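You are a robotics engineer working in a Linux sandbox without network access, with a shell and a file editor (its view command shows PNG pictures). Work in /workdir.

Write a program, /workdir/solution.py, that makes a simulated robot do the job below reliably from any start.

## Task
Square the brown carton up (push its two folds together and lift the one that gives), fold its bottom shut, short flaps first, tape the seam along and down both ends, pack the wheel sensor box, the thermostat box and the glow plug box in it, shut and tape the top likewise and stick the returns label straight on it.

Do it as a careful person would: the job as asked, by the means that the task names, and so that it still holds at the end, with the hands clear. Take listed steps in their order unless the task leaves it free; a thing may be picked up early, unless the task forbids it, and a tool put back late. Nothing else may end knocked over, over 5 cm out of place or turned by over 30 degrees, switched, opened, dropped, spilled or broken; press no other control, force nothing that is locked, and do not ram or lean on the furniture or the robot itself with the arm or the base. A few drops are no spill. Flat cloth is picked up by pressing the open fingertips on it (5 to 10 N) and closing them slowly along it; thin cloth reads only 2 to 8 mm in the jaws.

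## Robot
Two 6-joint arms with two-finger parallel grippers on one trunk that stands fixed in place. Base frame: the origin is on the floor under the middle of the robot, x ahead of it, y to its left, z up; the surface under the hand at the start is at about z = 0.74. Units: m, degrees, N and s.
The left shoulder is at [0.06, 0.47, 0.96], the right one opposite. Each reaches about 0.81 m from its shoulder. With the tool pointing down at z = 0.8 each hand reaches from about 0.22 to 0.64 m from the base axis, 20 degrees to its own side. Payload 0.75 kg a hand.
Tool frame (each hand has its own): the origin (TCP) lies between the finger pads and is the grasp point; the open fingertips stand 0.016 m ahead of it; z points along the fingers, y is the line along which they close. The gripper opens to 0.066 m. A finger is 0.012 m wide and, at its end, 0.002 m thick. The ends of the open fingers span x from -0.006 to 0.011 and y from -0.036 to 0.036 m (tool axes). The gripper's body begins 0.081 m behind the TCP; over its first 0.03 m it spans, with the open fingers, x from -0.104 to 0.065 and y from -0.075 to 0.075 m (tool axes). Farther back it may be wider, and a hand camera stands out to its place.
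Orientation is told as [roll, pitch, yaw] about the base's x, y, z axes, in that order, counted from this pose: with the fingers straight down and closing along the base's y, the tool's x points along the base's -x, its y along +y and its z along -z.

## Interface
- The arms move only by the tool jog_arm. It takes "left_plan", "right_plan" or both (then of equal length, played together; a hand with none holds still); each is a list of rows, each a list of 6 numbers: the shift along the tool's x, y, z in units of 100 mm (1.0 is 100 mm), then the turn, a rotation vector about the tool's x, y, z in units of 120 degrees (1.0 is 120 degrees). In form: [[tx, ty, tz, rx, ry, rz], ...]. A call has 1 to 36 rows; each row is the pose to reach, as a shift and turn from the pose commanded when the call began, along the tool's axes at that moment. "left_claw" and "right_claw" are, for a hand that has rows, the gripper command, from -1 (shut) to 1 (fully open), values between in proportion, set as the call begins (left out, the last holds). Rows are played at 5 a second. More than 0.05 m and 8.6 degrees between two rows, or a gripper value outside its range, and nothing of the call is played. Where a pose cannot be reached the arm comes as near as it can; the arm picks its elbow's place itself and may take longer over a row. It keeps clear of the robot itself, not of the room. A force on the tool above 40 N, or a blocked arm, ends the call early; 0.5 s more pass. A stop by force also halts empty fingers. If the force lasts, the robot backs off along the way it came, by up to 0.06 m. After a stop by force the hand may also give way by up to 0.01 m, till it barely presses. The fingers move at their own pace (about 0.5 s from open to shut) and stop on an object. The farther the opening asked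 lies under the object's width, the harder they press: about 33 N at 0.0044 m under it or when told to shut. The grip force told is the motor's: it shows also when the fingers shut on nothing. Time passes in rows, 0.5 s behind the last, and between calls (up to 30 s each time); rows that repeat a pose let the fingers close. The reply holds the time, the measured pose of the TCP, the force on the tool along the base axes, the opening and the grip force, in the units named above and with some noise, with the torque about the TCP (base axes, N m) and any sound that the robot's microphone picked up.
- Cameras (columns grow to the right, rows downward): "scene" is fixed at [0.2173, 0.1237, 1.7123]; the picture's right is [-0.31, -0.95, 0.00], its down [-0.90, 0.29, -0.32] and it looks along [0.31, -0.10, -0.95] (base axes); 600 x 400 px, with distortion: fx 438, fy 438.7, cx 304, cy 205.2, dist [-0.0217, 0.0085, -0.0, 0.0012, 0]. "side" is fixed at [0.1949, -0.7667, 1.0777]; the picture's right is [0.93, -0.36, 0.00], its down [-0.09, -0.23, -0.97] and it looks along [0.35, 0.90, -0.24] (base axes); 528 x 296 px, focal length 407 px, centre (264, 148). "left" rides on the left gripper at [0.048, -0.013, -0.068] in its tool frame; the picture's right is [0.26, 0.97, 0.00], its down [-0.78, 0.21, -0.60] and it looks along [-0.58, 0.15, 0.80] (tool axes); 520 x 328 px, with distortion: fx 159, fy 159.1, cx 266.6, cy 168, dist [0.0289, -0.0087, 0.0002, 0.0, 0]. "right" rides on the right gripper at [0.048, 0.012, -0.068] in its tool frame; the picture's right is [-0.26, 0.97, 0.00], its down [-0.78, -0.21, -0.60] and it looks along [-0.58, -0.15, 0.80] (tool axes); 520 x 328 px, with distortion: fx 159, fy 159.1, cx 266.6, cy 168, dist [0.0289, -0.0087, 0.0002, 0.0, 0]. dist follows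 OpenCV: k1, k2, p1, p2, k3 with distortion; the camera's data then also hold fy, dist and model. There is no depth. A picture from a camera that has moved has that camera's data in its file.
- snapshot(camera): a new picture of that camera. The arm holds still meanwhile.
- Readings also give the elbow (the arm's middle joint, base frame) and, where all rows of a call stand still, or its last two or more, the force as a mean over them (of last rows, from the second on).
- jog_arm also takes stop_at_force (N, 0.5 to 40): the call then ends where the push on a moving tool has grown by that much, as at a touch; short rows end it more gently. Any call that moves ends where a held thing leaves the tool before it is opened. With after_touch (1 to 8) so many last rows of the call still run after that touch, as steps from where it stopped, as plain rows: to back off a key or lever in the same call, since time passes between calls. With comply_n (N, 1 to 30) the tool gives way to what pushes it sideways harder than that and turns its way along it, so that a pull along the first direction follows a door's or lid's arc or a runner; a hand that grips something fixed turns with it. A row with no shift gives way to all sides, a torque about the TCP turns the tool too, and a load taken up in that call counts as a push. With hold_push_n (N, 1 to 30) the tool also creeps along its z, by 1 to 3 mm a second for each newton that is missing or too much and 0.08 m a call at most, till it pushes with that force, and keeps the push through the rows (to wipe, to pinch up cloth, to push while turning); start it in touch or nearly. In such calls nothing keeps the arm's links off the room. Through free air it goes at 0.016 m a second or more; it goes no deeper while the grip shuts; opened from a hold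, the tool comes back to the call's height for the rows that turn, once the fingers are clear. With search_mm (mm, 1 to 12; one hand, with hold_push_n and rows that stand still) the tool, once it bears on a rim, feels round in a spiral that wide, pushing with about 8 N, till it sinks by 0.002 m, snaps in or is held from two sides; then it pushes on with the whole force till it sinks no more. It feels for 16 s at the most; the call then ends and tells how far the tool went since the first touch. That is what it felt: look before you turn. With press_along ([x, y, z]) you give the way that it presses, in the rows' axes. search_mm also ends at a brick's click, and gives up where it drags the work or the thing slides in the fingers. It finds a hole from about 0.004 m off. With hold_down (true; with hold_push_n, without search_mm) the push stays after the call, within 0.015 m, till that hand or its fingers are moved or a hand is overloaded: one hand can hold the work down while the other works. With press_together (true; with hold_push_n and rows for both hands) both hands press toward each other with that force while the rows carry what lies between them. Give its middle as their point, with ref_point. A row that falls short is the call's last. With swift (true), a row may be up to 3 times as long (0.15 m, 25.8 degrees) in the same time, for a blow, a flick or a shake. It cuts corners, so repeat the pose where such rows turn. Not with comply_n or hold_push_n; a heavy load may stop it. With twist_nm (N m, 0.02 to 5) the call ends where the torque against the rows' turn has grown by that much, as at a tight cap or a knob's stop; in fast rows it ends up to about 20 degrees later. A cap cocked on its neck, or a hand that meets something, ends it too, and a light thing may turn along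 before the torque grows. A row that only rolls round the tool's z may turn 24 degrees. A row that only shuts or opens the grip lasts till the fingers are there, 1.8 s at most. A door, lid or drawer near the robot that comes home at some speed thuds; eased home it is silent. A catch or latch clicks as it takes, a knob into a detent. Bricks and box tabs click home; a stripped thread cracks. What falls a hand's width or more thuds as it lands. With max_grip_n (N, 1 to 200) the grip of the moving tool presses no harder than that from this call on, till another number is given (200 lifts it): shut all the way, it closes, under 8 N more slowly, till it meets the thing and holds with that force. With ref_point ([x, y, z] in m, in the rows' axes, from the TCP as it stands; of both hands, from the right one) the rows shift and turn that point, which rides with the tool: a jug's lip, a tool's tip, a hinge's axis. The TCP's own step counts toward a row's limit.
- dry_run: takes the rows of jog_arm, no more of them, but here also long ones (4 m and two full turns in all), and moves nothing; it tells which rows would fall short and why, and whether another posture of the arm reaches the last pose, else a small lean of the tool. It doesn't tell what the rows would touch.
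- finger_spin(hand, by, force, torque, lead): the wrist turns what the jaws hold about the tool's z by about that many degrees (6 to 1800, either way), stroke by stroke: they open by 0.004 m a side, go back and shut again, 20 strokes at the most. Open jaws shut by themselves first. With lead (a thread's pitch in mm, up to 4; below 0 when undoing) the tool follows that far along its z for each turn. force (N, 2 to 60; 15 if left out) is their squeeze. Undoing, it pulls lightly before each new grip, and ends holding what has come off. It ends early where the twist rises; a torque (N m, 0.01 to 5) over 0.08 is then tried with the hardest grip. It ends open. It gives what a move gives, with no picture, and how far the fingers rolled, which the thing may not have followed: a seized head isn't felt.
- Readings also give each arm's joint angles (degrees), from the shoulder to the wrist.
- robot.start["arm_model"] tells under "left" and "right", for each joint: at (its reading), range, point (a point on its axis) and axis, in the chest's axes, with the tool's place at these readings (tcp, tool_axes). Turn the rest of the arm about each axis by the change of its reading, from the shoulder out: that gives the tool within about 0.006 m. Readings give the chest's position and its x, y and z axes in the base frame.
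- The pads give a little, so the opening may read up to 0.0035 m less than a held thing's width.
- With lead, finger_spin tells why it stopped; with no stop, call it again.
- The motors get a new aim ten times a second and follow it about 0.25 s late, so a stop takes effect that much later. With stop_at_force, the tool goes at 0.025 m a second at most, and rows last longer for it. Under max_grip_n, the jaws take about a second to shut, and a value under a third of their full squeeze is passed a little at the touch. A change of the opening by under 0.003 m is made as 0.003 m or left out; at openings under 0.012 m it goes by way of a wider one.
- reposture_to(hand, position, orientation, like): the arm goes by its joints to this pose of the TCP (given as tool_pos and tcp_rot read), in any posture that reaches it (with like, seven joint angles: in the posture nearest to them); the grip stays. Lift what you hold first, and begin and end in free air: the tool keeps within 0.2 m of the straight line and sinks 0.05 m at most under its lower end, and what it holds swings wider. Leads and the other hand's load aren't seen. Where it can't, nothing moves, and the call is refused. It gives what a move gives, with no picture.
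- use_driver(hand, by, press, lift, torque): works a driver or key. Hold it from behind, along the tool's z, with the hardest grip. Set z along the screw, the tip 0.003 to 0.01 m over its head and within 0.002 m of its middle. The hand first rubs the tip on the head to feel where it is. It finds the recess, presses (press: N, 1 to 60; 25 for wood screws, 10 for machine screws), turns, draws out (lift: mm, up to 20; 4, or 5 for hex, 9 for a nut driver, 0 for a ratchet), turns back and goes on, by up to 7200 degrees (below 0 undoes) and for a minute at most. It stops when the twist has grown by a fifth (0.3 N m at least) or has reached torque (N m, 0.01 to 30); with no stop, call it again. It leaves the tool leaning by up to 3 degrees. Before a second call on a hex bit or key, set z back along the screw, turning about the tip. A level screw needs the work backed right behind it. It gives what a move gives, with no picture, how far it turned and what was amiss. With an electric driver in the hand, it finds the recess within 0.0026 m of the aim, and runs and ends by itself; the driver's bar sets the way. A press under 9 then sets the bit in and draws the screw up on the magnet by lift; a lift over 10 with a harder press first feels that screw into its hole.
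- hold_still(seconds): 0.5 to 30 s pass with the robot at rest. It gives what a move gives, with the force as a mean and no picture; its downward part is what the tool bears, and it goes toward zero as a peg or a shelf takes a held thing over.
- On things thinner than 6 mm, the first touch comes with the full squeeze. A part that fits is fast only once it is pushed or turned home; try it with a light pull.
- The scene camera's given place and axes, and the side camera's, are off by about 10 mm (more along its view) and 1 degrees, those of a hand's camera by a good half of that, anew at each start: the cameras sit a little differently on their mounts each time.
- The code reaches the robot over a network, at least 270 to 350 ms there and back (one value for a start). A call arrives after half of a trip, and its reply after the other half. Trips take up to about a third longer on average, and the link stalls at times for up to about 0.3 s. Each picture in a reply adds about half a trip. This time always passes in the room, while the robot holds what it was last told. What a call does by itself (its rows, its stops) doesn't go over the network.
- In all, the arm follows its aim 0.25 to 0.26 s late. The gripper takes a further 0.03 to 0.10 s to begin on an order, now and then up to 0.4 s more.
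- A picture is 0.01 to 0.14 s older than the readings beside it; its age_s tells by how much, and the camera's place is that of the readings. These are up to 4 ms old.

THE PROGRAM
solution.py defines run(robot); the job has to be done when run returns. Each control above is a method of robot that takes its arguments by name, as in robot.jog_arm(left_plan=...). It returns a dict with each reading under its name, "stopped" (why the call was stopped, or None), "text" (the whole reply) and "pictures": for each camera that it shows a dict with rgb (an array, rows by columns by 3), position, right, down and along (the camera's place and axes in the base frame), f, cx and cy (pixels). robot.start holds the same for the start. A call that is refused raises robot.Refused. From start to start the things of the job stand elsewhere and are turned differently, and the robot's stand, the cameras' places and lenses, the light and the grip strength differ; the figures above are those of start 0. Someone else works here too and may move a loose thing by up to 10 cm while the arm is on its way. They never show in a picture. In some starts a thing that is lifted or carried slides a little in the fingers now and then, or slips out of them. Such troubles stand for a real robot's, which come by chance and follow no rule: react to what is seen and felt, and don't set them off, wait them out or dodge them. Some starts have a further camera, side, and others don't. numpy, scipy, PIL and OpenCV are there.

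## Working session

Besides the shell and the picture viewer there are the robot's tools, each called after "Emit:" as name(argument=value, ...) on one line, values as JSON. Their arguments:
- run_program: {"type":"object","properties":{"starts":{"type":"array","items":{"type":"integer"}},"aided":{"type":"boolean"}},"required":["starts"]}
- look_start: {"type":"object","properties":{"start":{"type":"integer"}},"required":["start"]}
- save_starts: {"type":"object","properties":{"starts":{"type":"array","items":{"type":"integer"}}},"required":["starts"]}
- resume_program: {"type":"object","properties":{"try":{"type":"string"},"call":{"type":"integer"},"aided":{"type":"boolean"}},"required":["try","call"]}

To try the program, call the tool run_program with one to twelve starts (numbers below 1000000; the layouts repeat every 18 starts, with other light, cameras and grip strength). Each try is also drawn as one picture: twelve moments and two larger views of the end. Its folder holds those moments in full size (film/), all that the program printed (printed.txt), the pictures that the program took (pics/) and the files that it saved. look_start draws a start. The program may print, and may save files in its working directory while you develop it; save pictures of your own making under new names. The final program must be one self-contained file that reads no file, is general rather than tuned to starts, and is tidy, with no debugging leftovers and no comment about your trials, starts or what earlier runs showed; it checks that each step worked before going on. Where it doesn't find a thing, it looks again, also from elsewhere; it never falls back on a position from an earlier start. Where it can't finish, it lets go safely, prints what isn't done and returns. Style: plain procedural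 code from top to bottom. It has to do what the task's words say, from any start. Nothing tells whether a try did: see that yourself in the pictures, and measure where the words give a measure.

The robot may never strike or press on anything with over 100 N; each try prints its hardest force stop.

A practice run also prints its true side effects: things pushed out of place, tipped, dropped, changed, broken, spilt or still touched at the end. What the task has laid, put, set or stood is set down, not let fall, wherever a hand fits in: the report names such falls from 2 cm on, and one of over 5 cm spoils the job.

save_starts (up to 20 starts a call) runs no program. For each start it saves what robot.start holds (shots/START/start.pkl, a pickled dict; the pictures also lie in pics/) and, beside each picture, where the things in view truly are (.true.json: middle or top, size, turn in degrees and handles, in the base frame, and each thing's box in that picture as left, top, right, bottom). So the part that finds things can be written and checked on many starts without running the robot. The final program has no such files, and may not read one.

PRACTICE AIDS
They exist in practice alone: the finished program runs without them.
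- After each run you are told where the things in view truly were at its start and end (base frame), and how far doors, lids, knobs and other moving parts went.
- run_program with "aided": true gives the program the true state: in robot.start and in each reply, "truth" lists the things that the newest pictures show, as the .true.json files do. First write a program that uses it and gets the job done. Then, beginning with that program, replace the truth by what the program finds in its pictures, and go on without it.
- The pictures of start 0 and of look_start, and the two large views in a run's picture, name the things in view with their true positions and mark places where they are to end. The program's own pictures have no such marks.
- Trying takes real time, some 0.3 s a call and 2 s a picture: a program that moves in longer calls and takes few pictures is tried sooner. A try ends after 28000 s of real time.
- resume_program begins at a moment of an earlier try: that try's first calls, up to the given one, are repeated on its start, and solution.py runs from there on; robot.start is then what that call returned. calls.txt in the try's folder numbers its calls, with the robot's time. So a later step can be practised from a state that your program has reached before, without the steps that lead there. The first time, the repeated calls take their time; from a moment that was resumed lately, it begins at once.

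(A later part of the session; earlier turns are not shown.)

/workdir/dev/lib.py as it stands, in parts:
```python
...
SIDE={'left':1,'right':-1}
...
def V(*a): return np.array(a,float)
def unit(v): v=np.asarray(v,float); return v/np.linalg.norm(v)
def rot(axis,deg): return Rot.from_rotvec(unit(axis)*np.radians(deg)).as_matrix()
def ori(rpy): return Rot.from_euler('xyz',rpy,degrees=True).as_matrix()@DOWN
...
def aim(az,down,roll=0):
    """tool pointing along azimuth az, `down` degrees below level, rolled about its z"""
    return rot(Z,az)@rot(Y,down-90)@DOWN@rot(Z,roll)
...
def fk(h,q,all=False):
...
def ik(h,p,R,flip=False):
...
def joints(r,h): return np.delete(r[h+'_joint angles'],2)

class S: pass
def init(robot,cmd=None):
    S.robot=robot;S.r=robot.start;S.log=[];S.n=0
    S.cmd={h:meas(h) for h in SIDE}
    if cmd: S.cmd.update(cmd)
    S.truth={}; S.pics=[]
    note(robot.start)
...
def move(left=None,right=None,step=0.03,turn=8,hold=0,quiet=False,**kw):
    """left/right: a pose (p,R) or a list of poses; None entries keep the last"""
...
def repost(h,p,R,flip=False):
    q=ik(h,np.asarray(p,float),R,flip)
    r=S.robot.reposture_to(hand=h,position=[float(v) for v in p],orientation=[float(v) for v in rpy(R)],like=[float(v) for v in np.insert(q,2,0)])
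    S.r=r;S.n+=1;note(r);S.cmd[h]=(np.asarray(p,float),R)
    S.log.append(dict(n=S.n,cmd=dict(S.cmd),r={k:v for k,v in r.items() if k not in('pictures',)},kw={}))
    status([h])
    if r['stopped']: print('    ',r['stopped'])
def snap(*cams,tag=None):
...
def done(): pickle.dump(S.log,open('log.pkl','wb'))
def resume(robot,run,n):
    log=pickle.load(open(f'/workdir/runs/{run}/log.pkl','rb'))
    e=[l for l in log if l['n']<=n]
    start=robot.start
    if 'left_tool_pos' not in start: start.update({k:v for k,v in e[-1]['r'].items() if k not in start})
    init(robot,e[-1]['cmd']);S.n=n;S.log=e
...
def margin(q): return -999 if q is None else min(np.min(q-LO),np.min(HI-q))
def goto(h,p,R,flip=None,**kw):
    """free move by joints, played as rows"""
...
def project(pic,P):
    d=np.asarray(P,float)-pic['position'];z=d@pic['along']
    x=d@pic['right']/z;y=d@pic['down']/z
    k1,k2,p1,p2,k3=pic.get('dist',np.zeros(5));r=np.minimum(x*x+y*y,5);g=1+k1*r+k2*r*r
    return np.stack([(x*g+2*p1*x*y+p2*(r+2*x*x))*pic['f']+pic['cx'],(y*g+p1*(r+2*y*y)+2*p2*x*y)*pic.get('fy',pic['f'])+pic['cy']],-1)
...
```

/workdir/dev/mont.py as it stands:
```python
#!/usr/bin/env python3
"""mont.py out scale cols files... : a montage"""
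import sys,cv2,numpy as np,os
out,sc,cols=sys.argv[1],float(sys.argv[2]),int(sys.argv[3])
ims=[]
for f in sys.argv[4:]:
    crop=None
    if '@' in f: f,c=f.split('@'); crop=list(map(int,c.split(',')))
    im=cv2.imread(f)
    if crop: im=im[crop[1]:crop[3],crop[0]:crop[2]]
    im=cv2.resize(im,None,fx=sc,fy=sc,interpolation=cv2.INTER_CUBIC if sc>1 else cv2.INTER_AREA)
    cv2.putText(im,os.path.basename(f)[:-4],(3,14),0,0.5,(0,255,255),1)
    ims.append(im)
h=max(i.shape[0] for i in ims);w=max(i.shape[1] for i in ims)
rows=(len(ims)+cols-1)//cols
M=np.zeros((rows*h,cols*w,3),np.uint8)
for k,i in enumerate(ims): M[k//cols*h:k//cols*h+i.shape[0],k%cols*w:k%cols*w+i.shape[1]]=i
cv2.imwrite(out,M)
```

View /workdir/v/a.png

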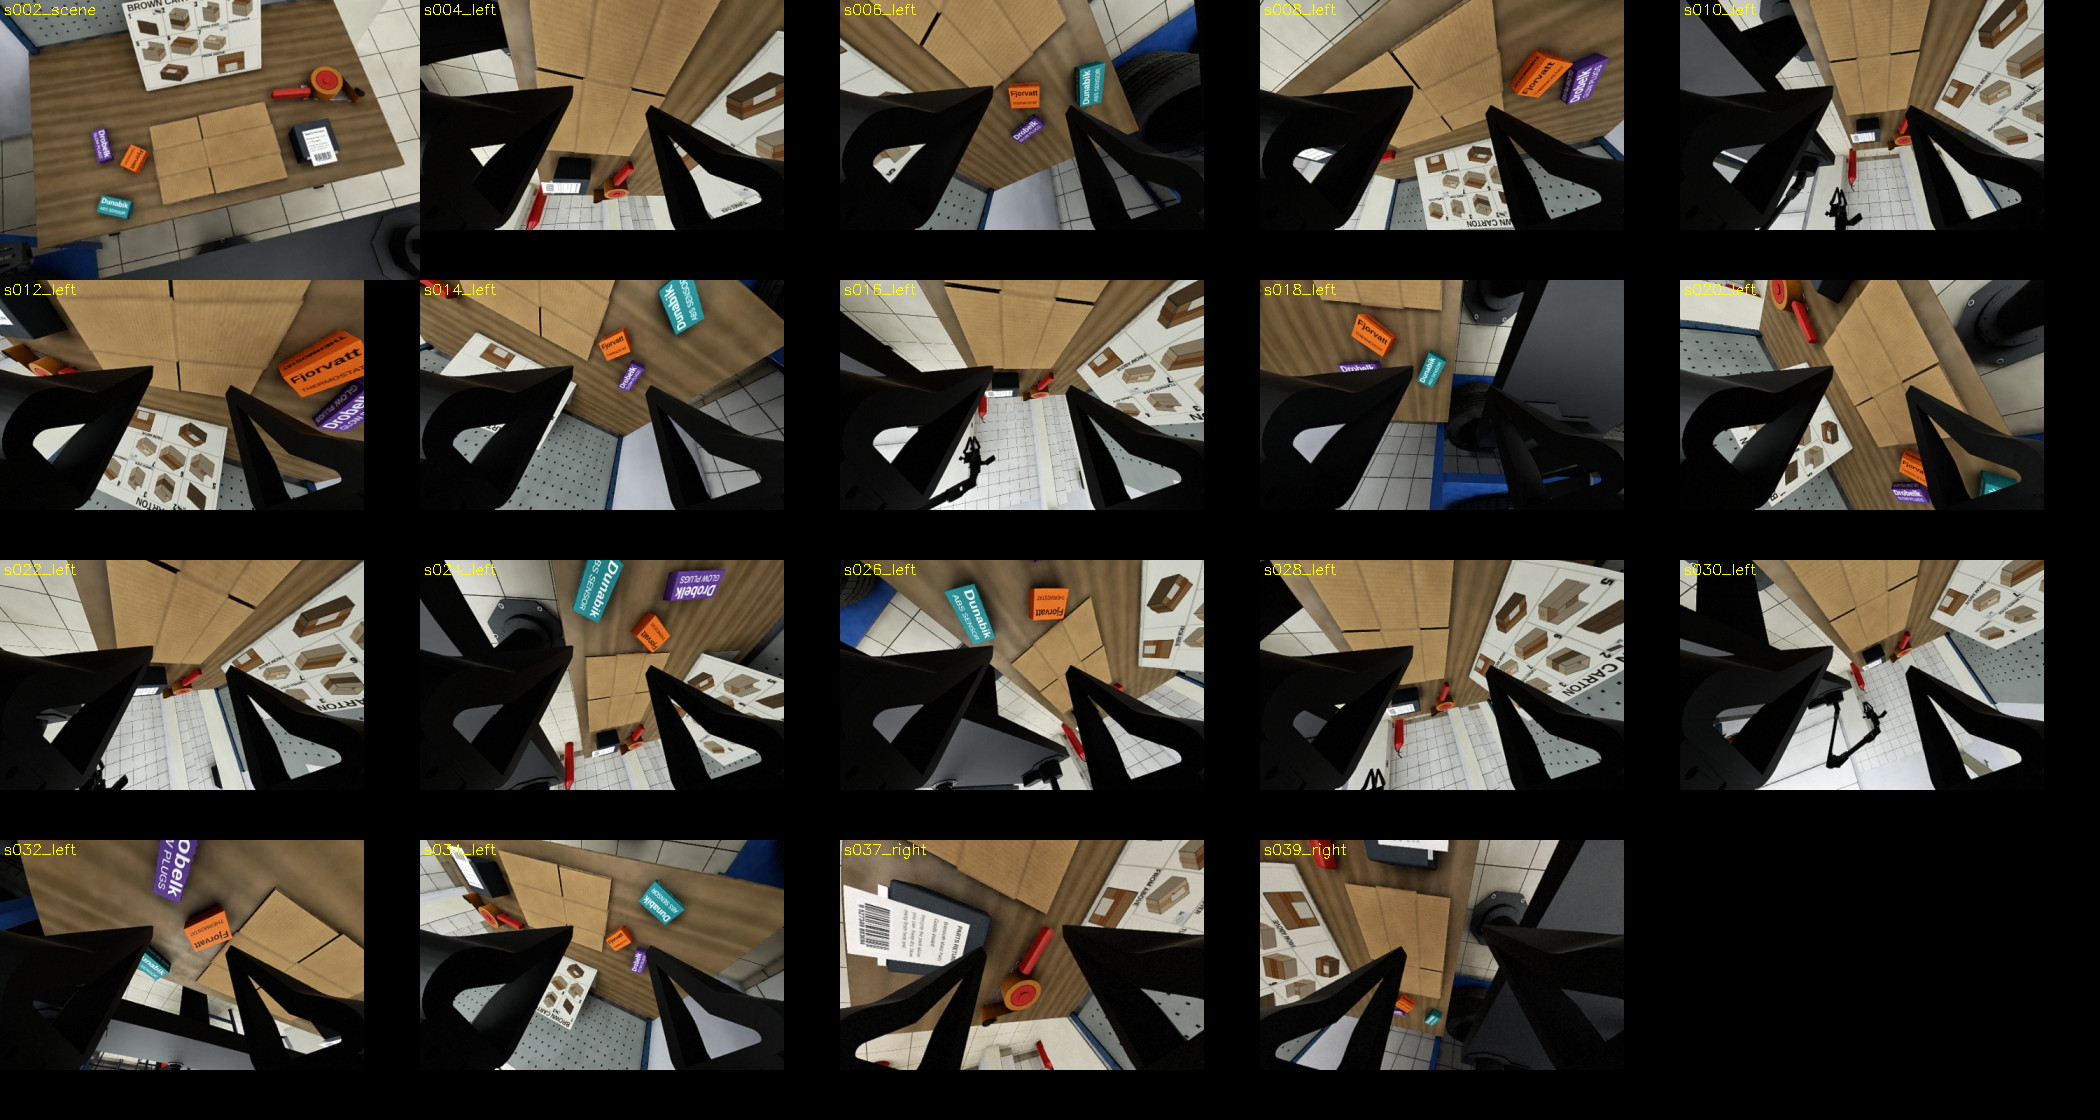

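```bash
cd /workdir; cat > dev/camfit.py <<'EOF'
import sys; sys.path.insert(0,'/workdir/dev')
from lib import *
from scipy.optimize import least_squares
from scipy.ndimage import map_coordinates
def moved(pic,x):
    R=Rot.from_rotvec(x[3:]).as_matrix();q=dict(pic)
    q['position']=pic['position']+x[:3]
    for k in('right','down','along'): q[k]=R@pic[k]
    return q
def poly(P): P=np.array(P,float); return [(P[i],P[(i+1)%len(P)]) for i in range(len(P))]
def boxsil(t,cam):
    R=rot(Z,t['yaw']);c=V(*t['centre']);s=V(*t['size'])/2;l=R.T@(cam-c);out=[]
    for k in range(3):
        i,j=(k+1)%3,(k+2)%3
        for a in(1,-1):
            for b in(1,-1):
                if (a*l[i]>s[i])!=(b*l[j]>s[j]):
                    p=np.zeros(3);p[i]=a*s[i];p[j]=b*s[j];d=np.eye(3)[k]*s[k]
                    out.append((c+R@(p-d),c+R@(p+d)))
    return out
def model(T,cam):
    E=[]
    E+=[(V(.344,-.222,.753),V(.344,.012,.753)),(V(.616,-.222,.753),V(.616,.012,.753)),(V(.344,-.222,.753),V(.43,-.222,.753)),(V(.53,-.222,.753),V(.616,-.222,.753)),(V(.43,-.225,.753),V(.53,-.225,.753))]
    E+=[(V(.344,.1,.743),V(.344,.182,.743)),(V(.612,.018,.753),V(.612,.182,.747)),(V(.344,.182,.747),V(.43,.182,.747)),(V(.53,.182,.747),V(.616,.182,.747)),(V(.43,.185,.747),V(.53,.185,.747))]
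    for n in('wheel sensor box','thermostat box','glow plug box'): E+=boxsil(T[n],cam)
    E+=poly([(.348,-.368,.815),(.348,-.292,.815),(.462,-.292,.815),(.462,-.368,.815)])
    E+=[(V(.7525,-.25,.741),V(.7525,.17,.741))]
    return E
def samples(E,ds=.008):
    P=[];D=[]
    for a,b in E:
        n=max(2,int(np.linalg.norm(b-a)/ds))
        for t in (np.arange(n)+.5)/n: P.append(a+(b-a)*t);D.append(unit(b-a))
    return np.array(P),np.array(D)
def fit(pic,E,mask=None,x0=None,Ws=(14,10,6,4,3,3)):
    lab=cv2.GaussianBlur(cv2.cvtColor(pic['rgb'],cv2.COLOR_RGB2LAB).astype(np.float32),(0,0),.8)
    P,D=samples(E);x=np.zeros(6) if x0 is None else x0;H,W=lab.shape[:2]
    for w in Ws:
        c=moved(pic,x);uv=project(c,P);t=project(c,P+D*.001)-uv;n=t[:,::-1]*[1,-1];n/=np.linalg.norm(n,axis=1)[:,None]
        ok=((P-c['position'])@c['along']>.03)&(uv[:,0]>3)&(uv[:,0]<W-4)&(uv[:,1]>3)&(uv[:,1]<H-4)
        s=np.arange(-w,w+.1,.5);pts=uv[:,None]+n[:,None]*s[None,:,None]
        prof=np.stack([map_coordinates(lab[...,k],[pts[...,1],pts[...,0]],order=1,mode='nearest') for k in range(3)],-1)
        g=np.linalg.norm(np.gradient(prof,axis=1)*[1,2,2],axis=2)
        if mask is not None:
            m=map_coordinates(mask.astype(np.uint8),[pts[...,1],pts[...,0]],order=0,mode='nearest')>0
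            ok&=~m[:,len(s)//2];g[m]=0
        k=g.argmax(1);ok&=g.max(1)>2
        tgt=uv+n*s[k][:,None]
        f=lambda x:np.r_[((project(moved(pic,x),P[ok])-tgt[ok])*n[ok]).sum(1),x[:3]/.02,x[3:]/.1]
        r=least_squares(f,x,loss='cauchy',f_scale=max(.7,w/5),x_scale=.01);x=r.x
    cov=np.linalg.inv(r.jac.T@r.jac)
    return x,np.mean(np.abs(r.fun[:-6])<1),np.sqrt(np.diag(cov))
def draw(pic,E,im=None,col=(0,255,0),sc=1):
    if im is None: im=cv2.resize(pic['rgb'][:,:,::-1],None,fx=sc,fy=sc,interpolation=cv2.INTER_CUBIC)
    P,_=samples(E,.004);P=P[(P-pic['position'])@pic['along']>.03]
    for u,v in (project(pic,P)+.5)*sc-.5:
        if 0<=u<im.shape[1]-1 and 0<=v<im.shape[0]-1: im[int(round(v)),int(round(u))]=col
    return im
if __name__=='__main__':
    import glob
    for run in sys.argv[1:]:
        T={}
        for f in glob.glob(f'runs/{run}/s*.pkl'):
            for t in pickle.load(open(f,'rb'))['truth']: T[t['name']]=t
        d=pickle.load(open(glob.glob(f'runs/{run}/s*scene.pkl')[0],'rb'))
        x,g,sd=fit(d['pic'],model(T,d['pic']['position']));print(run,'scene',(x[:3]*1000).round(1),np.degrees(x[3:]).round(2),round(g,2))
        out={};ims=[]
        for h in SIDE:
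            ds=[pickle.load(open(f,'rb')) for f in sorted(glob.glob(f'runs/{run}/s*_{h}.pkl'))]
            mask=cv2.dilate((np.percentile([d['pic']['rgb'].max(2) for d in ds],85,axis=0)<60).astype(np.uint8),np.ones((9,9)))>0
            out[h]=[]
            for d in ds:
                pic=d['pic'];E=model(T,pic['position'])
                R=ori(d['r'][h+'_tcp_rot'])
                x,g,sd=max((fit(pic,E,mask,np.r_[0,0,0,R[:,2]*a]) for a in(0,.06,-.06)),key=lambda t:t[1])
                out[h].append((d['r'],{k:v for k,v in pic.items() if k!='rgb'},x,g,sd))
                ims.append(draw(moved(pic,x),E,draw(pic,E,col=(0,0,255))))
        pickle.dump(out,open(f'runs/{run}/camfit.pk','wb'))
        cv2.imwrite('v/a.png',np.vstack([np.hstack(ims[i:i+3]) for i in (0,3,16,19)]))
EOF
python3 dev/camfit.py 008_start0 008_start4 008_start1; cat > /tmp/t.py <<'EOF'
import sys; sys.path.insert(0,'/workdir/dev')
from camfit import *
for run in ['008_start1']:
    o=pickle.load(open(f'runs/{run}/camfit.pk','rb'))
    for h in SIDE:
        for r,pic,x,g,sd in o[h]:
            R=ori(r[h+'_tcp_rot'])
            print(h[0],joints(r,h).round(0),'dp',(x[:3]*1000).round(1),'tool',np.degrees(R.T@x[3:]).round(1),round(g,2),(sd[:3].max()*1000).round(1))
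EOF
python3 /tmp/t.py
```

```text
008_start0 scene [ 10.  -13.8  -2.6] [0.42 1.03 0.5 ] 0.89
008_start4 scene [ 11.1 -10.8 -19.6] [0.83 1.23 0.5 ] 0.93
008_start1 scene [-13.7  -7.3  12.7] [0.05 0.06 0.31] 0.89
l [ 48.  51.  38.  -4.  88. -44.] dp [-0.4 -1.8 -2.1] tool [ 1.4 -0.4 -0.9] 0.99 1.8
l [33. 23. 76.  3. 79. 66.] dp [ 6.6 -3.7  0.7] tool [-0.8  1.  -1.2] 0.89 1.3
l [ 54.  24.  88. -11.  60.  17.] dp [ 1.5 -5.2  2.3] tool [ 0.6  1.2 -1.5] 0.94 0.8
l [ 42.  37.  38.   7.  96. -68.] dp [-2.8 -1.5 -1.7] tool [ 0.9 -0.7 -1.1] 0.99 2.5
l [41. 33. 74.  7. 55. 22.] dp [ 3.3 -5.3  3. ] tool [ 0.3  1.3 -1.5] 0.98 0.8
l [30.  1. 96.  0. 65. 40.] dp [ 7.2 -1.9  2.9] tool [ 0.   1.5 -1.3] 0.9 1.7
l [ 39.  22.  87.  28.  42. -75.] dp [-1.1 -1.6 -1.6] tool [ 0.9 -0.7 -1.8] 0.99 2.5
l [ 42.  -2. 101.  -0.  79. 119.] dp [10.4  2.3  3.4] tool [-1.9  0.6 -1. ] 0.85 5.9
l [53. 21. 87. 10. 37. 82.] dp [ 8.6 -2.2  3.4] tool [-0.9  0.7 -1.9] 0.93 1.4
l [ 54.  25.  88.  -9.  33. -24.] dp [ 0.8  0.2 -0.9] tool [ 1.2  0.1 -1.8] 1.0 3.1
l [ 38.  -6. 120. -10.  54. -60.] dp [-2.  -0.5  0.7] tool [ 1.4 -0.3 -1.4] 0.86 1.1
l [  27.   -1.  109.    2.   56. -117.] dp [ 0.1  2.8 -1.8] tool [ 0.6 -1.4 -1.4] 0.92 0.9
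l [ 37.  36.  47.   1.  76. -66.] dp [-3.1 -0.7 -3.2] tool [ 0.9 -0.6 -1.3] 0.99 2.7
l [  23.    1.  112.   46.   49. -128.] dp [-2.1 -3.2 -1. ] tool [ 0.2 -0.9 -1.8] 0.97 3.5
l [  22.   35.   68.   -2.   79. -147.] dp [-4.9 -5.1  2.8] tool [ 1.9  0.  -1.3] 0.78 1.3
l [ 24. -16. 115.  17.  64.  11.] dp [ 3.9 -5.4  6. ] tool [ 0.2  1.1 -1.5] 0.86 1.8
r [ 19.  12. 101.  15.  44.  62.] dp [ 5.8 -1.2 -7.2] tool [ 2.2  0.7 -2.2] 1.0 1.2
r [ 50.  -1. 106.  -8.  69. -56.] dp [ 7.7 -1.  -1.8] tool [-1.9  1.6 -2.1] 0.95 1.6
r [ 50.   2.  97.  -4.  46. -50.] dp [ 7.5 -1.9 -5.6] tool [-1.7  1.1 -2.1] 0.87 2.9
r [36. 37. 56.  0. 81. 31.] dp [ 8.4 -0.5 -3.8] tool [ 1.7  1.6 -1.5] 0.98 0.9
r [ 21.   5. 120.  31.  40.   6.] dp [ 5.5  1.  -4.7] tool [ 0.7  2.4 -2.1] 0.92 0.5
r [ 60.   7. 117. -12.  22.  63.] dp [10.9 -2.1 -3.4] tool [ 1.2  1.2 -2.4] 0.91 1.1
r [ 26. -10. 118.  -0.  38.  81.] dp [ 8.4 -4.  -7.2] tool [ 2.   0.3 -2.2] 1.0 1.6
r [  28.   30.   72.   30.   59. -133.] dp [-1.6  3.5 -7. ] tool [-2.4 -0.8 -1.9] 0.86 1.1
r [27. 34. 50.  0. 96.  5.] dp [ 7.4  2.2 -2.4] tool [ 1.1  2.4 -1.3] 1.0 1.7
r [ 24. -10. 125.  29.  32. -37.] dp [ 6.3  4.  -5.3] tool [-1.3  2.1 -2.3] 0.93 1.3
r [ 55.  20.  77. -13.  33.  77.] dp [12.3 -1.4 -3.1] tool [ 1.8  0.5 -2. ] 0.94 3.0
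r [ 34.  38.  54.  -4.  75. -47.] dp [ 4.2  0.8 -5.5] tool [-1.2  1.8 -1.8] 0.93 1.1
r [ 44.  16.  77. -14.  71.  94.] dp [10.1 -5.2 -6. ] tool [ 1.9 -0.9 -1.8] 1.0 1.8
r [ 64.  25.  63.  -6.  70. -59.] dp [ 7.  -3.1 -2.6] tool [-1.6  1.1 -1.8] 0.89 2.5
r [46. 30. 59. -3. 69. 73.] dp [ 8.4 -3.9 -6.2] tool [ 1.9 -0.2 -1.9] 1.0 1.4
r [ 47.   4. 115.  11.  40.  82.] dp [ 8.8 -4.9 -6.3] tool [ 2.1  0.4 -2.1] 0.99 1.2
```

View /workdir/v/a.png

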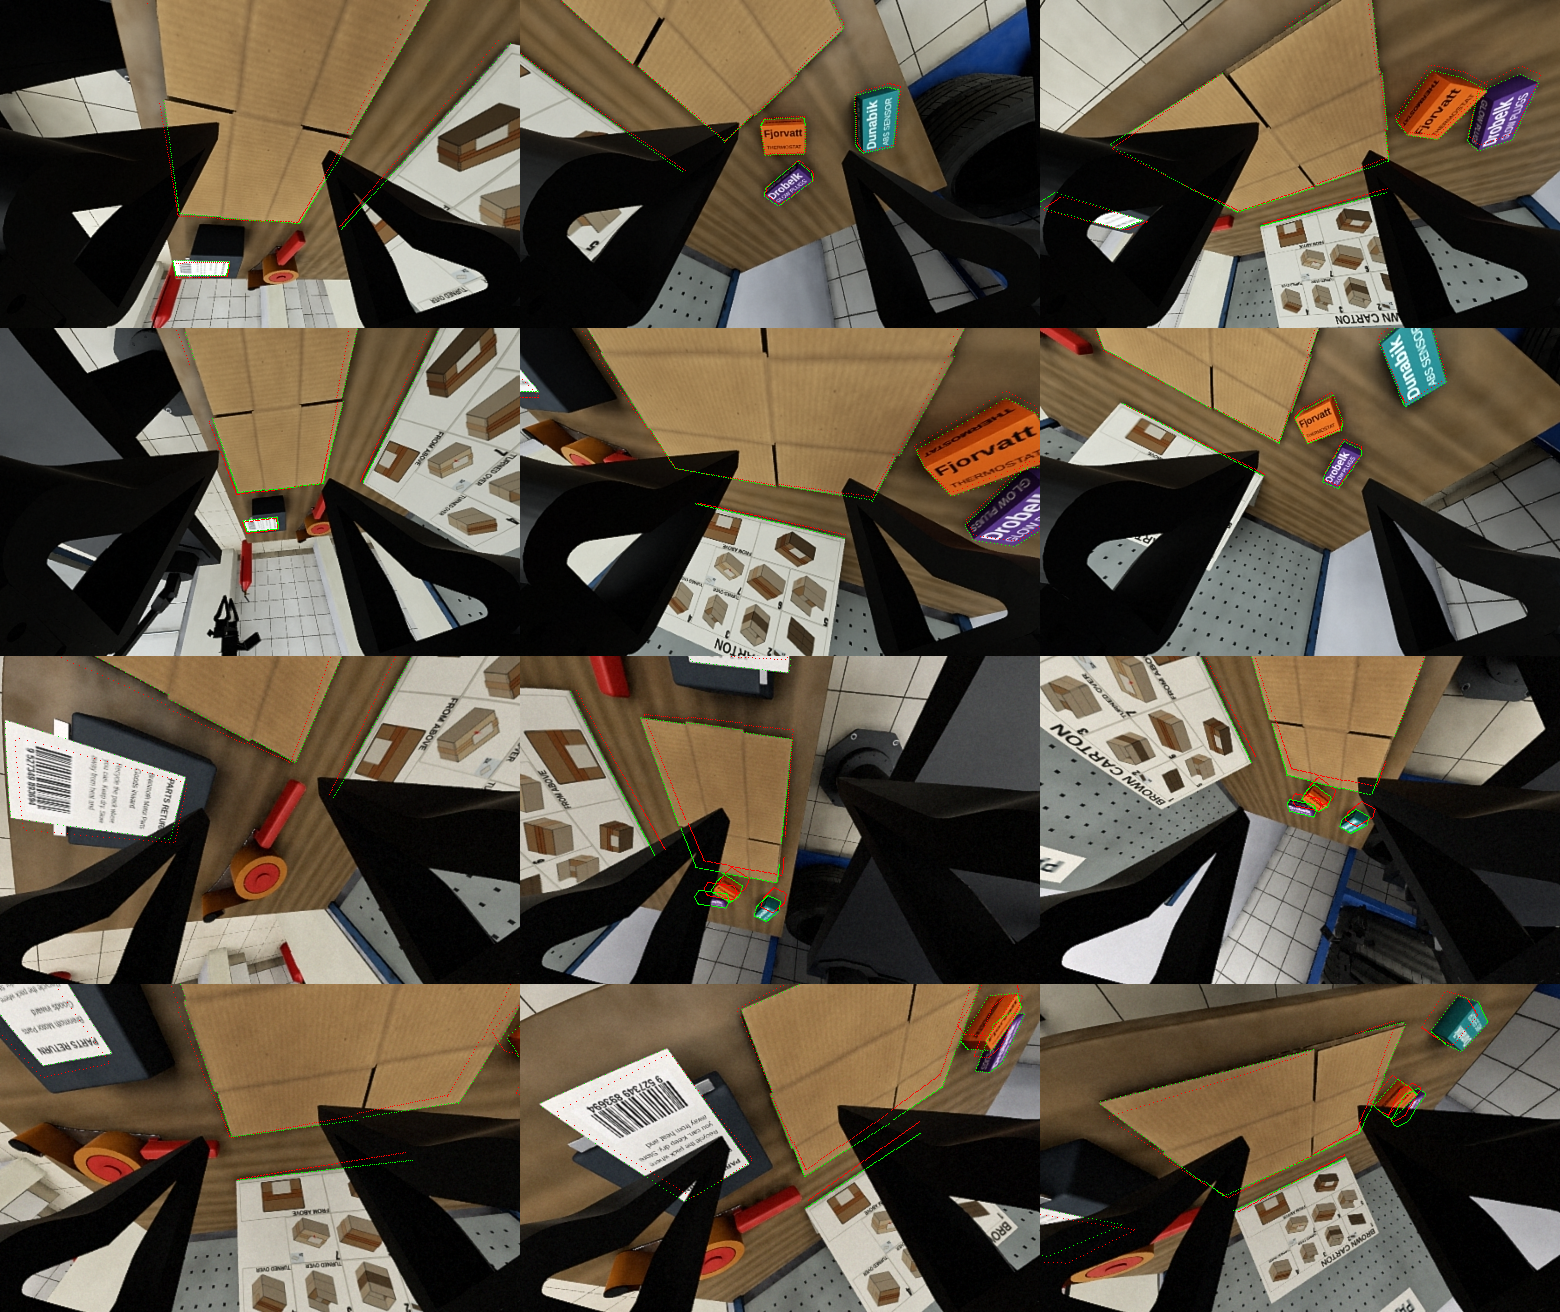

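```bash
cd /workdir; cat > /tmp/t.py <<'EOF'
import sys; sys.path.insert(0,'/workdir/dev')
from camfit import *
def skew(v): return np.array([[0,-v[2],v[1]],[v[2],0,-v[0]],[-v[1],v[0],0]])
for mode in ('joint','joint+sag'):
  print(mode)
  for run in ['008_start0','008_start1','008_start4']:
    o=pickle.load(open(f'runs/{run}/camfit.pk','rb'))
    for h in SIDE:
        A=[];b=[];W=[];Js=[]
        for r,pic,x,g,sd in o[h]:
            if g<.75: continue
            p,R,J,pts=fk(h,joints(r,h),True)
            Jc=J.copy();Jc[:3]-=skew(pic['position']-p)@J[3:]
            M=np.zeros((6,6));M[:3,:3]=R;M[3:,3:]=R
            a=np.c_[Jc,M];jj=np.c_[J,M*0]
            if 'sag' in mode: a=np.c_[a,Jc[:,[1,2,4]]*-J[2,[1,2,4]]];jj=np.c_[jj,J[:,[1,2,4]]*-J[2,[1,2,4]]]
            A.append(a);b.append(x);W.append(1/(sd+.0003));Js.append(jj)
        A,b,W=np.vstack(A),np.hstack(b),np.hstack(W)
        pri=np.r_[np.full(6,.03),np.full(3,.005),np.full(3,.008),np.full(A.shape[1]-12,.05)]
        k=least_squares(lambda k:np.r_[(A@k-b)*W*2,k/pri],np.zeros(A.shape[1]),loss='soft_l1').x
        res=(A@k-b).reshape(-1,6)
        tcp=np.array([j@k for j in Js])[:,:3]*1000
        print(run[4:],h[0],'dq',np.degrees(k[:6]).round(1),'mount',(k[6:9]*1000).round(1),np.degrees(k[9:12]).round(1),np.degrees(k[12:]).round(1),'res',(np.median(np.abs(res[:,:3]),0)*1000).round(1),np.degrees(np.median(np.abs(res[:,3:]),0)).round(2),'tcp',tcp.mean(0).round(1),tcp.std(0).round(1))
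EOF
python3 /tmp/t.py
```

```text
joint
start0 l dq [ 0.4  1.3 -1.3 -2.   1.6  3.7] mount [-6.6  0.4  6.5] [ 0.1  0.1 -0.1] [] res [1.  1.5 0.7] [0.15 0.09 0.13] tcp [ 1.7  1.7 -4.8] [1.5 1.7 2.2]
start0 r dq [ 0.1  0.8 -1.1 -1.3  1.8 -2.5] mount [-0.1  4.3 -6.5] [ 0.3 -0.1 -0.1] [] res [0.8 1.2 0.9] [0.09 0.17 0.12] tcp [ 0.6 -1.6 -2.6] [1.3 1.5 1.2]
start1 l dq [-0.4  1.  -1.1  1.1  1.1  0.4] mount [-2.2 -3.1 -2.1] [-0.  -0.1 -0. ] [] res [1.  1.6 0.9] [0.17 0.24 0.11] tcp [ 1.4 -0.8 -2.1] [1.  1.  1.8]
start1 r dq [-0.2  1.1 -1.3 -0.7  2.3 -1.7] mount [-5.2  1.5  3.9] [-0.3  0.1 -0.1] [] res [1.7 1.7 1.4] [0.27 0.27 0.17] tcp [ 1.2 -3.2 -3.7] [1.7 1.9 1.5]
start4 l dq [-0.1  0.6 -1.   0.6  0.9  3.6] mount [-3.2  0.2  5.6] [ 0.2 -0.4 -0.1] [] res [1.  0.8 0.9] [0.14 0.14 0.08] tcp [ 0.7 -1.2 -0.3] [0.7 0.6 1.1]
start4 r dq [-0.  -0.1 -0.3  0.3  0.6 -0.1] mount [-2.5  0.4  1.9] [ 0.2 -0.3 -0. ] [] res [0.2 0.9 1.3] [0.26 0.11 0.15] tcp [-0.8 -0.   1.8] [0.4 0.6 0.3]
joint+sag
start0 l dq [ 0.4  1.8 -1.9 -2.   1.5  3.7] mount [-6.5  0.3  5.9] [ 0.1  0.1 -0.1] [-0.9  1.7 -0.5] res [1.1 1.9 0.8] [0.13 0.11 0.09] tcp [ 2.   1.5 -5.4] [1.5 1.6 2. ]
start0 r dq [ 0.1  1.4 -1.1 -1.3  1.8 -2.5] mount [-0.   4.4 -7. ] [ 0.4 -0.1 -0.1] [-0.9 -0.2 -0.7] res [0.8 1.2 0.9] [0.1  0.12 0.14] tcp [ 0.8 -1.4 -3. ] [1.3 1.5 0.9]
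start1 l dq [-0.5  1.7 -1.4  1.2  1.   0.4] mount [-2.  -3.2 -2.7] [-0.  -0.1 -0. ] [-1.1  0.6  1.3] res [1.1 1.5 0.8] [0.1  0.15 0.1 ] tcp [ 1.8 -1.1 -2.8] [1.  1.  1.4]
start1 r dq [-0.2  2.3 -1.2 -0.7  2.4 -1.8] mount [-5.   1.9  2.9] [-0.2  0.1 -0.1] [-2.1 -0.5 -1.7] res [2.  1.7 1.6] [0.29 0.13 0.16] tcp [ 1.6 -2.9 -4.7] [1.8 1.9 0.7]
start4 l dq [-0.1  0.8 -0.9  0.6  0.9  3.6] mount [-3.2  0.2  5.5] [ 0.2 -0.4 -0.1] [-0.3 -0.3  0.2] res [1.2 0.8 1. ] [0.12 0.15 0.08] tcp [ 0.7 -1.2 -0.4] [0.7 0.6 0.9]
start4 r dq [-0.   0.1 -0.1  0.3  0.6 -0.1] mount [-2.5  0.4  1.6] [ 0.2 -0.3 -0. ] [-0.4 -0.6 -1.1] res [0.3 0.9 0.9] [0.25 0.13 0.14] tcp [-0.7  0.1  1.6] [0.5 0.5 0.4]
```

```bash
cd /workdir
cat > solution.py <<'EOF'
import sys; sys.path.insert(0,'/workdir/dev')
from lib import *
def run(robot):
    init(robot)
    rng=np.random.default_rng(1)
    for h in SIDE: repost(h,V(.35,.3*SIDE[h],1.0),aim(0,90))
    for k in range(40):
        tg={}
        for h in SIDE:
            s=SIDE[h]
            while True:
                p=V(rng.uniform(.25,.62),s*rng.uniform(.15,.5),rng.uniform(.9,1.1))
                R=aim(-s*rng.uniform(0,60),rng.uniform(35,95),rng.uniform(-70,70))
                q=ik(h,p,R)
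                if margin(q)<15 or q[2]<30 or q[4]<20: continue
                break
            q0=ik(h,*S.cmd[h])
            tg[h]=[fk(h,q0+(q-q0)*t) for t in (.1,.2,.3,.4,.5,.6,.7,.8,.9,.95,.98,1)]
        move(**tg,quiet=True,step=.045)
    goto('right',V(.3,-.4,1.0),aim(0,90),quiet=True)
    for p in (V(.5,.47,.8),):
        goto('left',p+Z*.1,aim(0,90),left_claw=-1,quiet=True)
        for z in(.78,.76,.75,.74,.73,.72,.71,.70,.72,.74,.76,.78): move(left=(V(p[0],p[1],z),None),step=.01)
    done()
EOF
```

```text
(no output)
```

Emit:
run_program(starts=[0], aided=true)

```text
start 0: the program ran to its end; ended at 198 s after 56 calls; force stops 5, the hardest at 60 N; side effects: none; picture: runs/009_start0/film.png
truly, at the start (base frame, m): brown carton middle [0.48, 0.065, 0.742], turned -90.0 degrees; wheel sensor box middle [0.374, 0.247, 0.758], turned -176.0 degrees; brown carton inside top [0.435, 0.065, 0.828], turned -90.0 degrees; thermostat box middle [0.511, 0.342, 0.76], turned -53.0 degrees; glow plug box middle [0.623, 0.282, 0.754], turned 59.0 degrees; returns label middle [0.405, -0.33, 0.815], turned -90.0 degrees; brown carton back bottom flap middle [0.386, -0.105, 0.752], turned to 0.0 degrees (shut 90.0, open 0.0); brown carton right bottom flap middle [0.39, -0.14, 0.745], turned to -0.0 degrees (shut 90.0, open 0.0); brown carton front bottom flap middle [0.386, 0.065, 0.742], turned to 0.0 degrees (shut 90.0, open 0.0); brown carton back wall middle [0.48, -0.105, 0.752], turned to 178.0 degrees (shut 90.0, open 0.0); brown carton left bottom flap middle [0.39, 0.1, 0.749], turned to 0.0 degrees (shut 90.0, open 0.0); brown carton left wall middle [0.48, 0.1, 0.749], turned to 2.0 degrees (shut 90.0, open 0.0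); brown carton back top flap middle [0.574, -0.105, 0.752], turned to 0.0 degrees (shut 90.0, open 0.0); brown carton right top flap middle [0.57, -0.14, 0.745], turned to -0.0 degrees (shut 90.0, open 0.0); brown carton front top flap middle [0.574, 0.065, 0.742], turned to 0.0 degrees (shut 90.0, open 0.0); brown carton left top flap middle [0.57, 0.1, 0.749], turned to 0.0 degrees (shut 90.0, open 0.0)
truly, at the end (base frame, m): brown carton middle [0.48, 0.065, 0.742], turned -90.0 degrees; wheel sensor box middle [0.374, 0.247, 0.758], turned -176.0 degrees; brown carton inside top [0.435, 0.065, 0.828], turned -90.0 degrees; thermostat box middle [0.511, 0.342, 0.76], turned -53.0 degrees; glow plug box middle [0.623, 0.282, 0.754], turned 59.0 degrees; returns label middle [0.405, -0.33, 0.815], turned -90.0 degrees; label feeder middle [0.431, -0.33, 0.777], turned -90.0 degrees; brown carton left wall middle [0.48, 0.1, 0.749], turned to 2.0 degrees (shut 90.0, open 0.0); brown carton right bottom flap middle [0.39, -0.14, 0.745], turned to -0.0 degrees (shut 90.0, open 0.0); brown carton left top flap middle [0.57, 0.1, 0.749], turned to 0.0 degrees (shut 90.0, open 0.0); brown carton left bottom flap middle [0.39, 0.1, 0.749], turned to 0.0 degrees (shut 90.0, open 0.0); brown carton back bottom flap middle [0.386, -0.105, 0.752], turned to 0.0 degrees (shut 90.0, open 0.0); red tape gun middle [0.626, -0.404, 0.769], turned -98.0 degrees; brown carton front top flap middle [0.574, 0.065, 0.742], turned to 0.0 degrees (shut 90.0, open 0.0); brown carton front bottom flap middle [0.386, 0.065, 0.742], turned to 0.0 degrees (shut 90.0, open 0.0); brown carton back wall middle [0.48, -0.105, 0.752], turned to 178.0 degrees (shut 90.0, open 0.0)
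truly, parts that move: brown carton back bottom flap turns from 90 (shut) to 0 (open) degrees: 0 at the start, 0 to 0 on the way, 0 at the end; brown carton right bottom flap turns from 90 (shut) to 0 (open) degrees: -0 at the start, -0 to -0 on the way, -0 at the end; brown carton front bottom flap turns from 90 (shut) to 0 (open) degrees: 0 at the start, 0 to 0 on the way, 0 at the end; brown carton back wall turns from 90 (shut) to 0 (open) degrees: 178 at the start, 178 to 178 on the way, 178 at the end; brown carton left bottom flap turns from 90 (shut) to 0 (open) degrees: 0 at the start, 0 to 0 on the way, 0 at the end; brown carton left wall turns from 90 (shut) to 0 (open) degrees: 2 at the start, 2 to 2 on the way, 2 at the end; brown carton back top flap turns from 90 (shut) to 0 (open) degrees: 0 at the start, 0 to 0 on the way, 0 at the end; brown carton right top flap turns from 90 (shut) to 0 (open) degrees: -0 at the start, -0 to -0 on the way, -0 at the end
[1] t=1 | l p=[0.3519 0.3005 0.9906] e=[ 1.9  0.5 -9.4] a=1.5 F=[ 5.7 -2.8  1.2] o=0.0661
[2] t=4 | r p=[ 0.3503 -0.2986  0.989 ] e=[  0.3   1.4 -11. ] a=2.1 F=[6.6 4.8 1.2] o=0.0661
[45] t=183 | l p=[0.5001 0.4698 0.7783] e=[ 0.1 -0.2 -1.7] a=0.4 F=[ 2.3 -0.5  3.2] o=0.0000
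[46] t=184 | l p=[0.4989 0.4697 0.7587] e=[-1.1 -0.3 -1.3] a=0.4 F=[ 3.  -1.2  1.2] o=0.0000
[47] t=185 | l p=[0.4989 0.4696 0.7556] e=[-1.1 -0.4  5.6] a=0.3 F=[-7.7 -1.5 18. ] o=0.0000
[48] t=186 | l p=[0.4992 0.4697 0.7551] e=[-0.8 -0.3 15.1] a=0.3 F=[-17.   -1.2  33.9] o=0.0000
[49] t=188 | l p=[0.499  0.4716 0.7564] e=[0. 0. 0.] a=0.0 F=[-1.1  0.4  0.6] o=0.0000
     ['stops so far: 1, the hardest at 53 N', 'stopped in row 1 (left hand): the force on the tool passed its limit at 53 N (the readings are from after the stop); the commanded pose is now the measured one']
[50] t=189 | l p=[0.5    0.4717 0.756 ] e=[0. 0. 0.] a=0.0 F=[-1.   0.1  5.6] o=0.0000
     ['stops so far: 2, the hardest at 53 N', 'stopped in row 4 (left hand): the force on the tool passed its limit at 51 N (the readings are from after the stop); the commanded pose is now the measured one']
[51] t=191 | l p=[0.5    0.4717 0.756 ] e=[0. 0. 0.] a=0.0 F=[ 0.1 -0.4  7.3] o=0.0000
     ['stops so far: 3, the hardest at 58 N', 'stopped in row 4 (left hand): the force on the tool passed its limit at 58 N (the readings are from after the stop); the commanded pose is now the measured one']
[52] t=193 | l p=[0.5003 0.4718 0.756 ] e=[0. 0. 0.] a=0.0 F=[-1.8  0.2  4.8] o=0.0000
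     ['stops so far: 4, the hardest at 58 N', 'stopped in row 4 (left hand): the force on the tool passed its limit at 53 N (the readings are from after the stop); the commanded pose is now the measured one']
[53] t=194 | l p=[0.5007 0.4715 0.7561] e=[0. 0. 0.] a=0.0 F=[-1.9  0.5  7.2] o=0.0000
     ['stops so far: 5, the hardest at 60 N', 'stopped in row 4 (left hand): the force on the tool passed its limit at 60 N (the readings are from after the stop); the commanded pose is now the measured one']
[54] t=196 | l p=[0.5011 0.4715 0.7555] e=[ 1.1  1.5 15.5] a=0.2 F=[-20.1   0.9  27.8] o=0.0000
     ['stops so far: 5, the hardest at 60 N']
[55] t=197 | l p=[0.5009 0.4714 0.756 ] e=[ 0.9  1.4 -4. ] a=0.1 F=[0.1 0.8 3.3] o=0.0000
     ['stops so far: 5, the hardest at 60 N']
[56] t=198 | l p=[0.4969 0.471  0.7688] e=[ -3.1   1.  -11.2] a=1.0 F=[ 3.6 -0.2 -3.8] o=0.0000
     ['stops so far: 5, the hardest at 60 N']
```

```bash
cd /workdir; cat > /tmp/t.py <<'EOF'
import sys; sys.path.insert(0,'/workdir/dev')
from lib import *
log=[l for l in pickle.load(open(f'runs/009_start0/log.pkl','rb'))]
for h in ['left','right']:
    E=[];Sg=[];G=[];T=[];DQ=[]
    for a,l in zip(log[1:42],log[2:42]):
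        r=l['r'];q=ik(h,V(*r[h+'_tool_pos']),ori(r[h+'_tcp_rot']));qc=ik(h,*l['cmd'][h]);dq=qc-ik(h,*a['cmd'][h])
        p,R,J,pts=fk(h,q,True);F=V(*r[h+'_contact_force'])
        tau=-J.T@np.r_[F,np.cross(pts[4]-p,F)];tau[3:]=(-J.T@np.r_[0,0,0,r[h+'_moment']])[3:]
        ms=[(1,.8,(pts[1]+pts[2])/2),(2,.8,(pts[2]+pts[4])/2),(4,1.,pts[4]+R[:,2]*.08)]
        g=[sum(m*9.8*np.cross(J[3:,j],c-pts[j])[2] for k,m,c in ms if j<=k) for j in range(6)]
        E.append(qc-q);Sg.append(np.sign(dq)*(np.abs(dq)>4));G.append(g);T.append(tau);DQ.append(dq)
    E,Sg,G,T,DQ=map(np.array,(E,Sg,G,T,DQ))
    for j in range(6):
        m=Sg[:,j]!=0
        A=np.c_[np.ones(m.sum()),Sg[m,j],G[m,j],Sg[m,j]*np.abs(G[m,j]),DQ[m,j]/10];k=np.linalg.lstsq(A,E[m,j],rcond=1e-6)[0];kt=np.linalg.lstsq(A,T[m,j],rcond=1e-6)[0]
        print(h,j,k.round(3),np.std(E[m,j]-A@k).round(2),'| tau',kt.round(2),np.std(T[m,j]-A@kt).round(2),'G',G[:,j].min().round(1),G[:,j].max().round(1))
    if h=='left':
        o=np.argsort(DQ[:,1]);print(np.c_[DQ[o,1],G[o,1],E[o,1]].round(2).T)
        o=np.argsort(DQ[:,2]);print(np.c_[DQ[o,2],G[o,2],E[o,2]].round(2).T)
h='left'
for l in log[43:49]+log[53:]:
    r=l['r'];q=ik(h,V(*r[h+'_tool_pos']),ori(r[h+'_tcp_rot']));qc=ik(h,*l['cmd'][h])
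    p,R,J,pts=fk(h,q,True);F=V(*r[h+'_contact_force'])
    print((qc-q).round(2),(-J.T@np.r_[F,r[h+'_moment']]).round(2),F,r[h+'_moment'])
EOF
python3 /tmp/t.py
```

```text
left 0 [ 0.015  0.222  0.     0.    -0.001] 0.12 | tau [-0.07  0.18  0.    0.   -0.  ] 0.2 G 0.0 0.0
left 1 [0.04  0.516 0.187 0.068 0.014] 0.13 | tau [ 0.02  0.57  0.05  0.1  -0.02] 0.21 G -8.8 -1.5
left 2 [ 0.081  0.044  0.1    0.118 -0.027] 0.17 | tau [-1.25  1.62 -0.28 -0.18  0.03] 0.18 G -4.5 -3.5
left 3 [ 0.015  0.083  0.534 -0.384  0.054] 0.22 | tau [ 0.01  0.01 -0.1   0.11  0.01] 0.03 G -0.5 0.5
left 4 [-0.055  0.243  0.385 -0.531 -0.02 ] 0.16 | tau [-0.    0.15  0.13 -0.19  0.01] 0.06 G -0.5 0.1
left 5 [0.033 0.178 0.    0.    0.009] 0.2 | tau [ 0.  0.  0.  0. -0.] 0.04 G 0.0 0.0
[[-55.72 -53.51 -42.01 -40.88 -36.44 -31.58 -28.94 -28.81 -28.81 -21.22 -20.31 -15.92 -14.52  -9.78  -9.72  -7.79  -7.35  -7.28  -6.94  -4.51  -4.24  -0.6    2.77   7.41   7.73  11.19  13.43  15.66
   16.2   16.69  19.23  22.54  37.18  37.75  39.24  39.93  40.76  44.64  46.91  57.57]
 [ -2.47  -2.33  -2.23  -2.99  -5.1   -2.93  -2.54  -5.31  -3.31  -3.58  -4.96  -5.57  -3.25  -4.81  -2.92  -2.43  -8.29  -5.35  -1.51  -8.63  -2.32  -2.77  -3.03  -6.12  -5.35  -7.06  -5.91  -3.54
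   -4.31  -6.95  -8.64  -5.94  -7.13  -8.25  -8.79  -7.18  -6.86  -7.1   -6.65  -8.71]
 [ -0.99  -1.18  -0.94  -1.41  -2.05  -1.41  -1.41  -1.7   -1.35  -1.46  -1.89  -1.88  -1.24  -1.43  -1.36  -1.05  -2.78  -1.83  -0.92  -2.55  -0.95  -1.35   0.02  -0.19  -0.08  -0.32  -0.31   0.13
    0.02  -0.13  -0.21   0.05  -0.14  -0.48  -0.59  -0.16  -0.12  -0.2   -0.19  -0.55]]
[[-80.52 -60.13 -57.21 -54.67 -51.99 -51.22 -42.15 -39.64 -38.78 -28.09 -26.22 -24.42 -23.55 -20.01 -13.44  -6.45  -2.05  -0.06  -0.04   1.89   3.12   3.17   4.65   7.92   8.34  13.38  23.83  24.91
   28.06  28.12  29.96  30.97  32.63  37.42  39.93  42.    48.41  56.29  73.12  75.28]
 [ -4.21  -4.2   -4.36  -4.16  -4.43  -4.05  -4.19  -4.52  -3.78  -3.76  -4.28  -4.55  -4.21  -4.46  -4.23  -4.12  -3.53  -4.18  -3.87  -4.28  -4.46  -4.11  -4.2   -3.85  -3.51  -3.55  -4.27  -4.11
   -4.37  -3.88  -4.33  -3.94  -3.46  -4.16  -4.24  -4.14  -3.86  -3.99  -4.44  -4.11]
 [ -0.37  -0.36  -0.7   -0.62  -1.04  -0.63  -0.84  -1.08  -0.78  -0.78  -0.95  -0.68  -1.06  -0.94  -0.59  -1.01  -0.48  -0.52  -0.45  -0.07  -0.2    0.31  -0.     0.01   0.1    0.12  -0.09  -0.08
    0.35   0.18   0.22   0.13   0.2    0.15   0.05   0.29   0.11   0.06  -0.1    0.25]]
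right 0 [ 0.033  0.157  0.     0.    -0.007] 0.13 | tau [-0.06  0.16  0.    0.   -0.01] 0.18 G 0.0 0.0
right 1 [-0.018  0.499  0.171  0.079  0.037] 0.13 | tau [-0.17  0.53  0.04  0.11  0.02] 0.25 G -9.6 -1.7
right 2 [-1.018  0.462 -0.138 -0.034  0.045] 0.18 | tau [ 0.95  0.13  0.25  0.19 -0.  ] 0.22 G -4.5 -3.6
right 3 [-0.103  0.04   0.652  0.341  0.017] 0.27 | tau [ 0.01  0.04 -0.04  0.11 -0.  ] 0.03 G -0.3 0.5
right 4 [0.055 0.225 0.322 0.049 0.024] 0.17 | tau [ 0.01  0.12  0.1  -0.05  0.02] 0.08 G -0.5 0.2
right 5 [0.11  0.184 0.    0.    0.006] 0.34 | tau [ 0.01  0.02  0.    0.   -0.  ] 0.03 G 0.0 0.0
[-0.09 -0.06 -0.89  0.11 -0.25 -0.03] [ 0.26 -0.63 -2.46  0.16 -1.59 -0.  ] [-7.1  0.6  0. ] [0.06, 0.17, 0.0]
[ 0.02 -0.42  0.39 -0.13 -0.37  0.21] [-0.21  1.66  1.46 -0.02  0.28 -0.01] [ 2.3 -0.5  3.2] [0.08, 0.17, 0.01]
[ 0.01 -0.21  0.08 -0.14 -0.27  0.2 ] [-0.6   0.96  1.31 -0.08  0.43  0.07] [ 3.  -1.2  1.2] [0.06, 0.17, -0.07]
[-0.01  0.75 -0.04 -0.14 -1.01  0.19] [-0.66  5.98  0.32 -0.2  -1.91 -0.  ] [-7.7 -1.5 18. ] [0.03, 0.35, 0.0]
[ 0.01  1.99 -0.05 -0.14 -2.24  0.2 ] [-0.55 10.88 -0.3  -0.15 -3.96  0.02] [-17.   -1.2  33.9] [0.02, 0.53, -0.02]
[0. 0. 0. 0. 0. 0.] [ 0.15 -0.07 -0.43  0.11 -0.33  0.03] [-1.1  0.4  0.6] [0.04, 0.11, -0.03]
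[ 0.2   2.03 -0.01 -0.01 -1.82  0.21] [ 0.43  7.59 -2.83  0.11 -4.52  0.  ] [-20.1   0.9  27.8] [-0.04, 0.56, 0.0]
[ 0.18 -0.6   0.16  0.    0.54  0.18] [ 0.36  1.62  0.89  0.09  0.17 -0.01] [0.1 0.8 3.3] [-0.02, -0.14, 0.01]
[ 0.08 -1.47  0.01  0.14  0.46 -0.11] [-0.11 -0.79  0.81 -0.04  0.91  0.02] [ 3.6 -0.2 -3.8] [-0.03, -0.18, -0.02]
```

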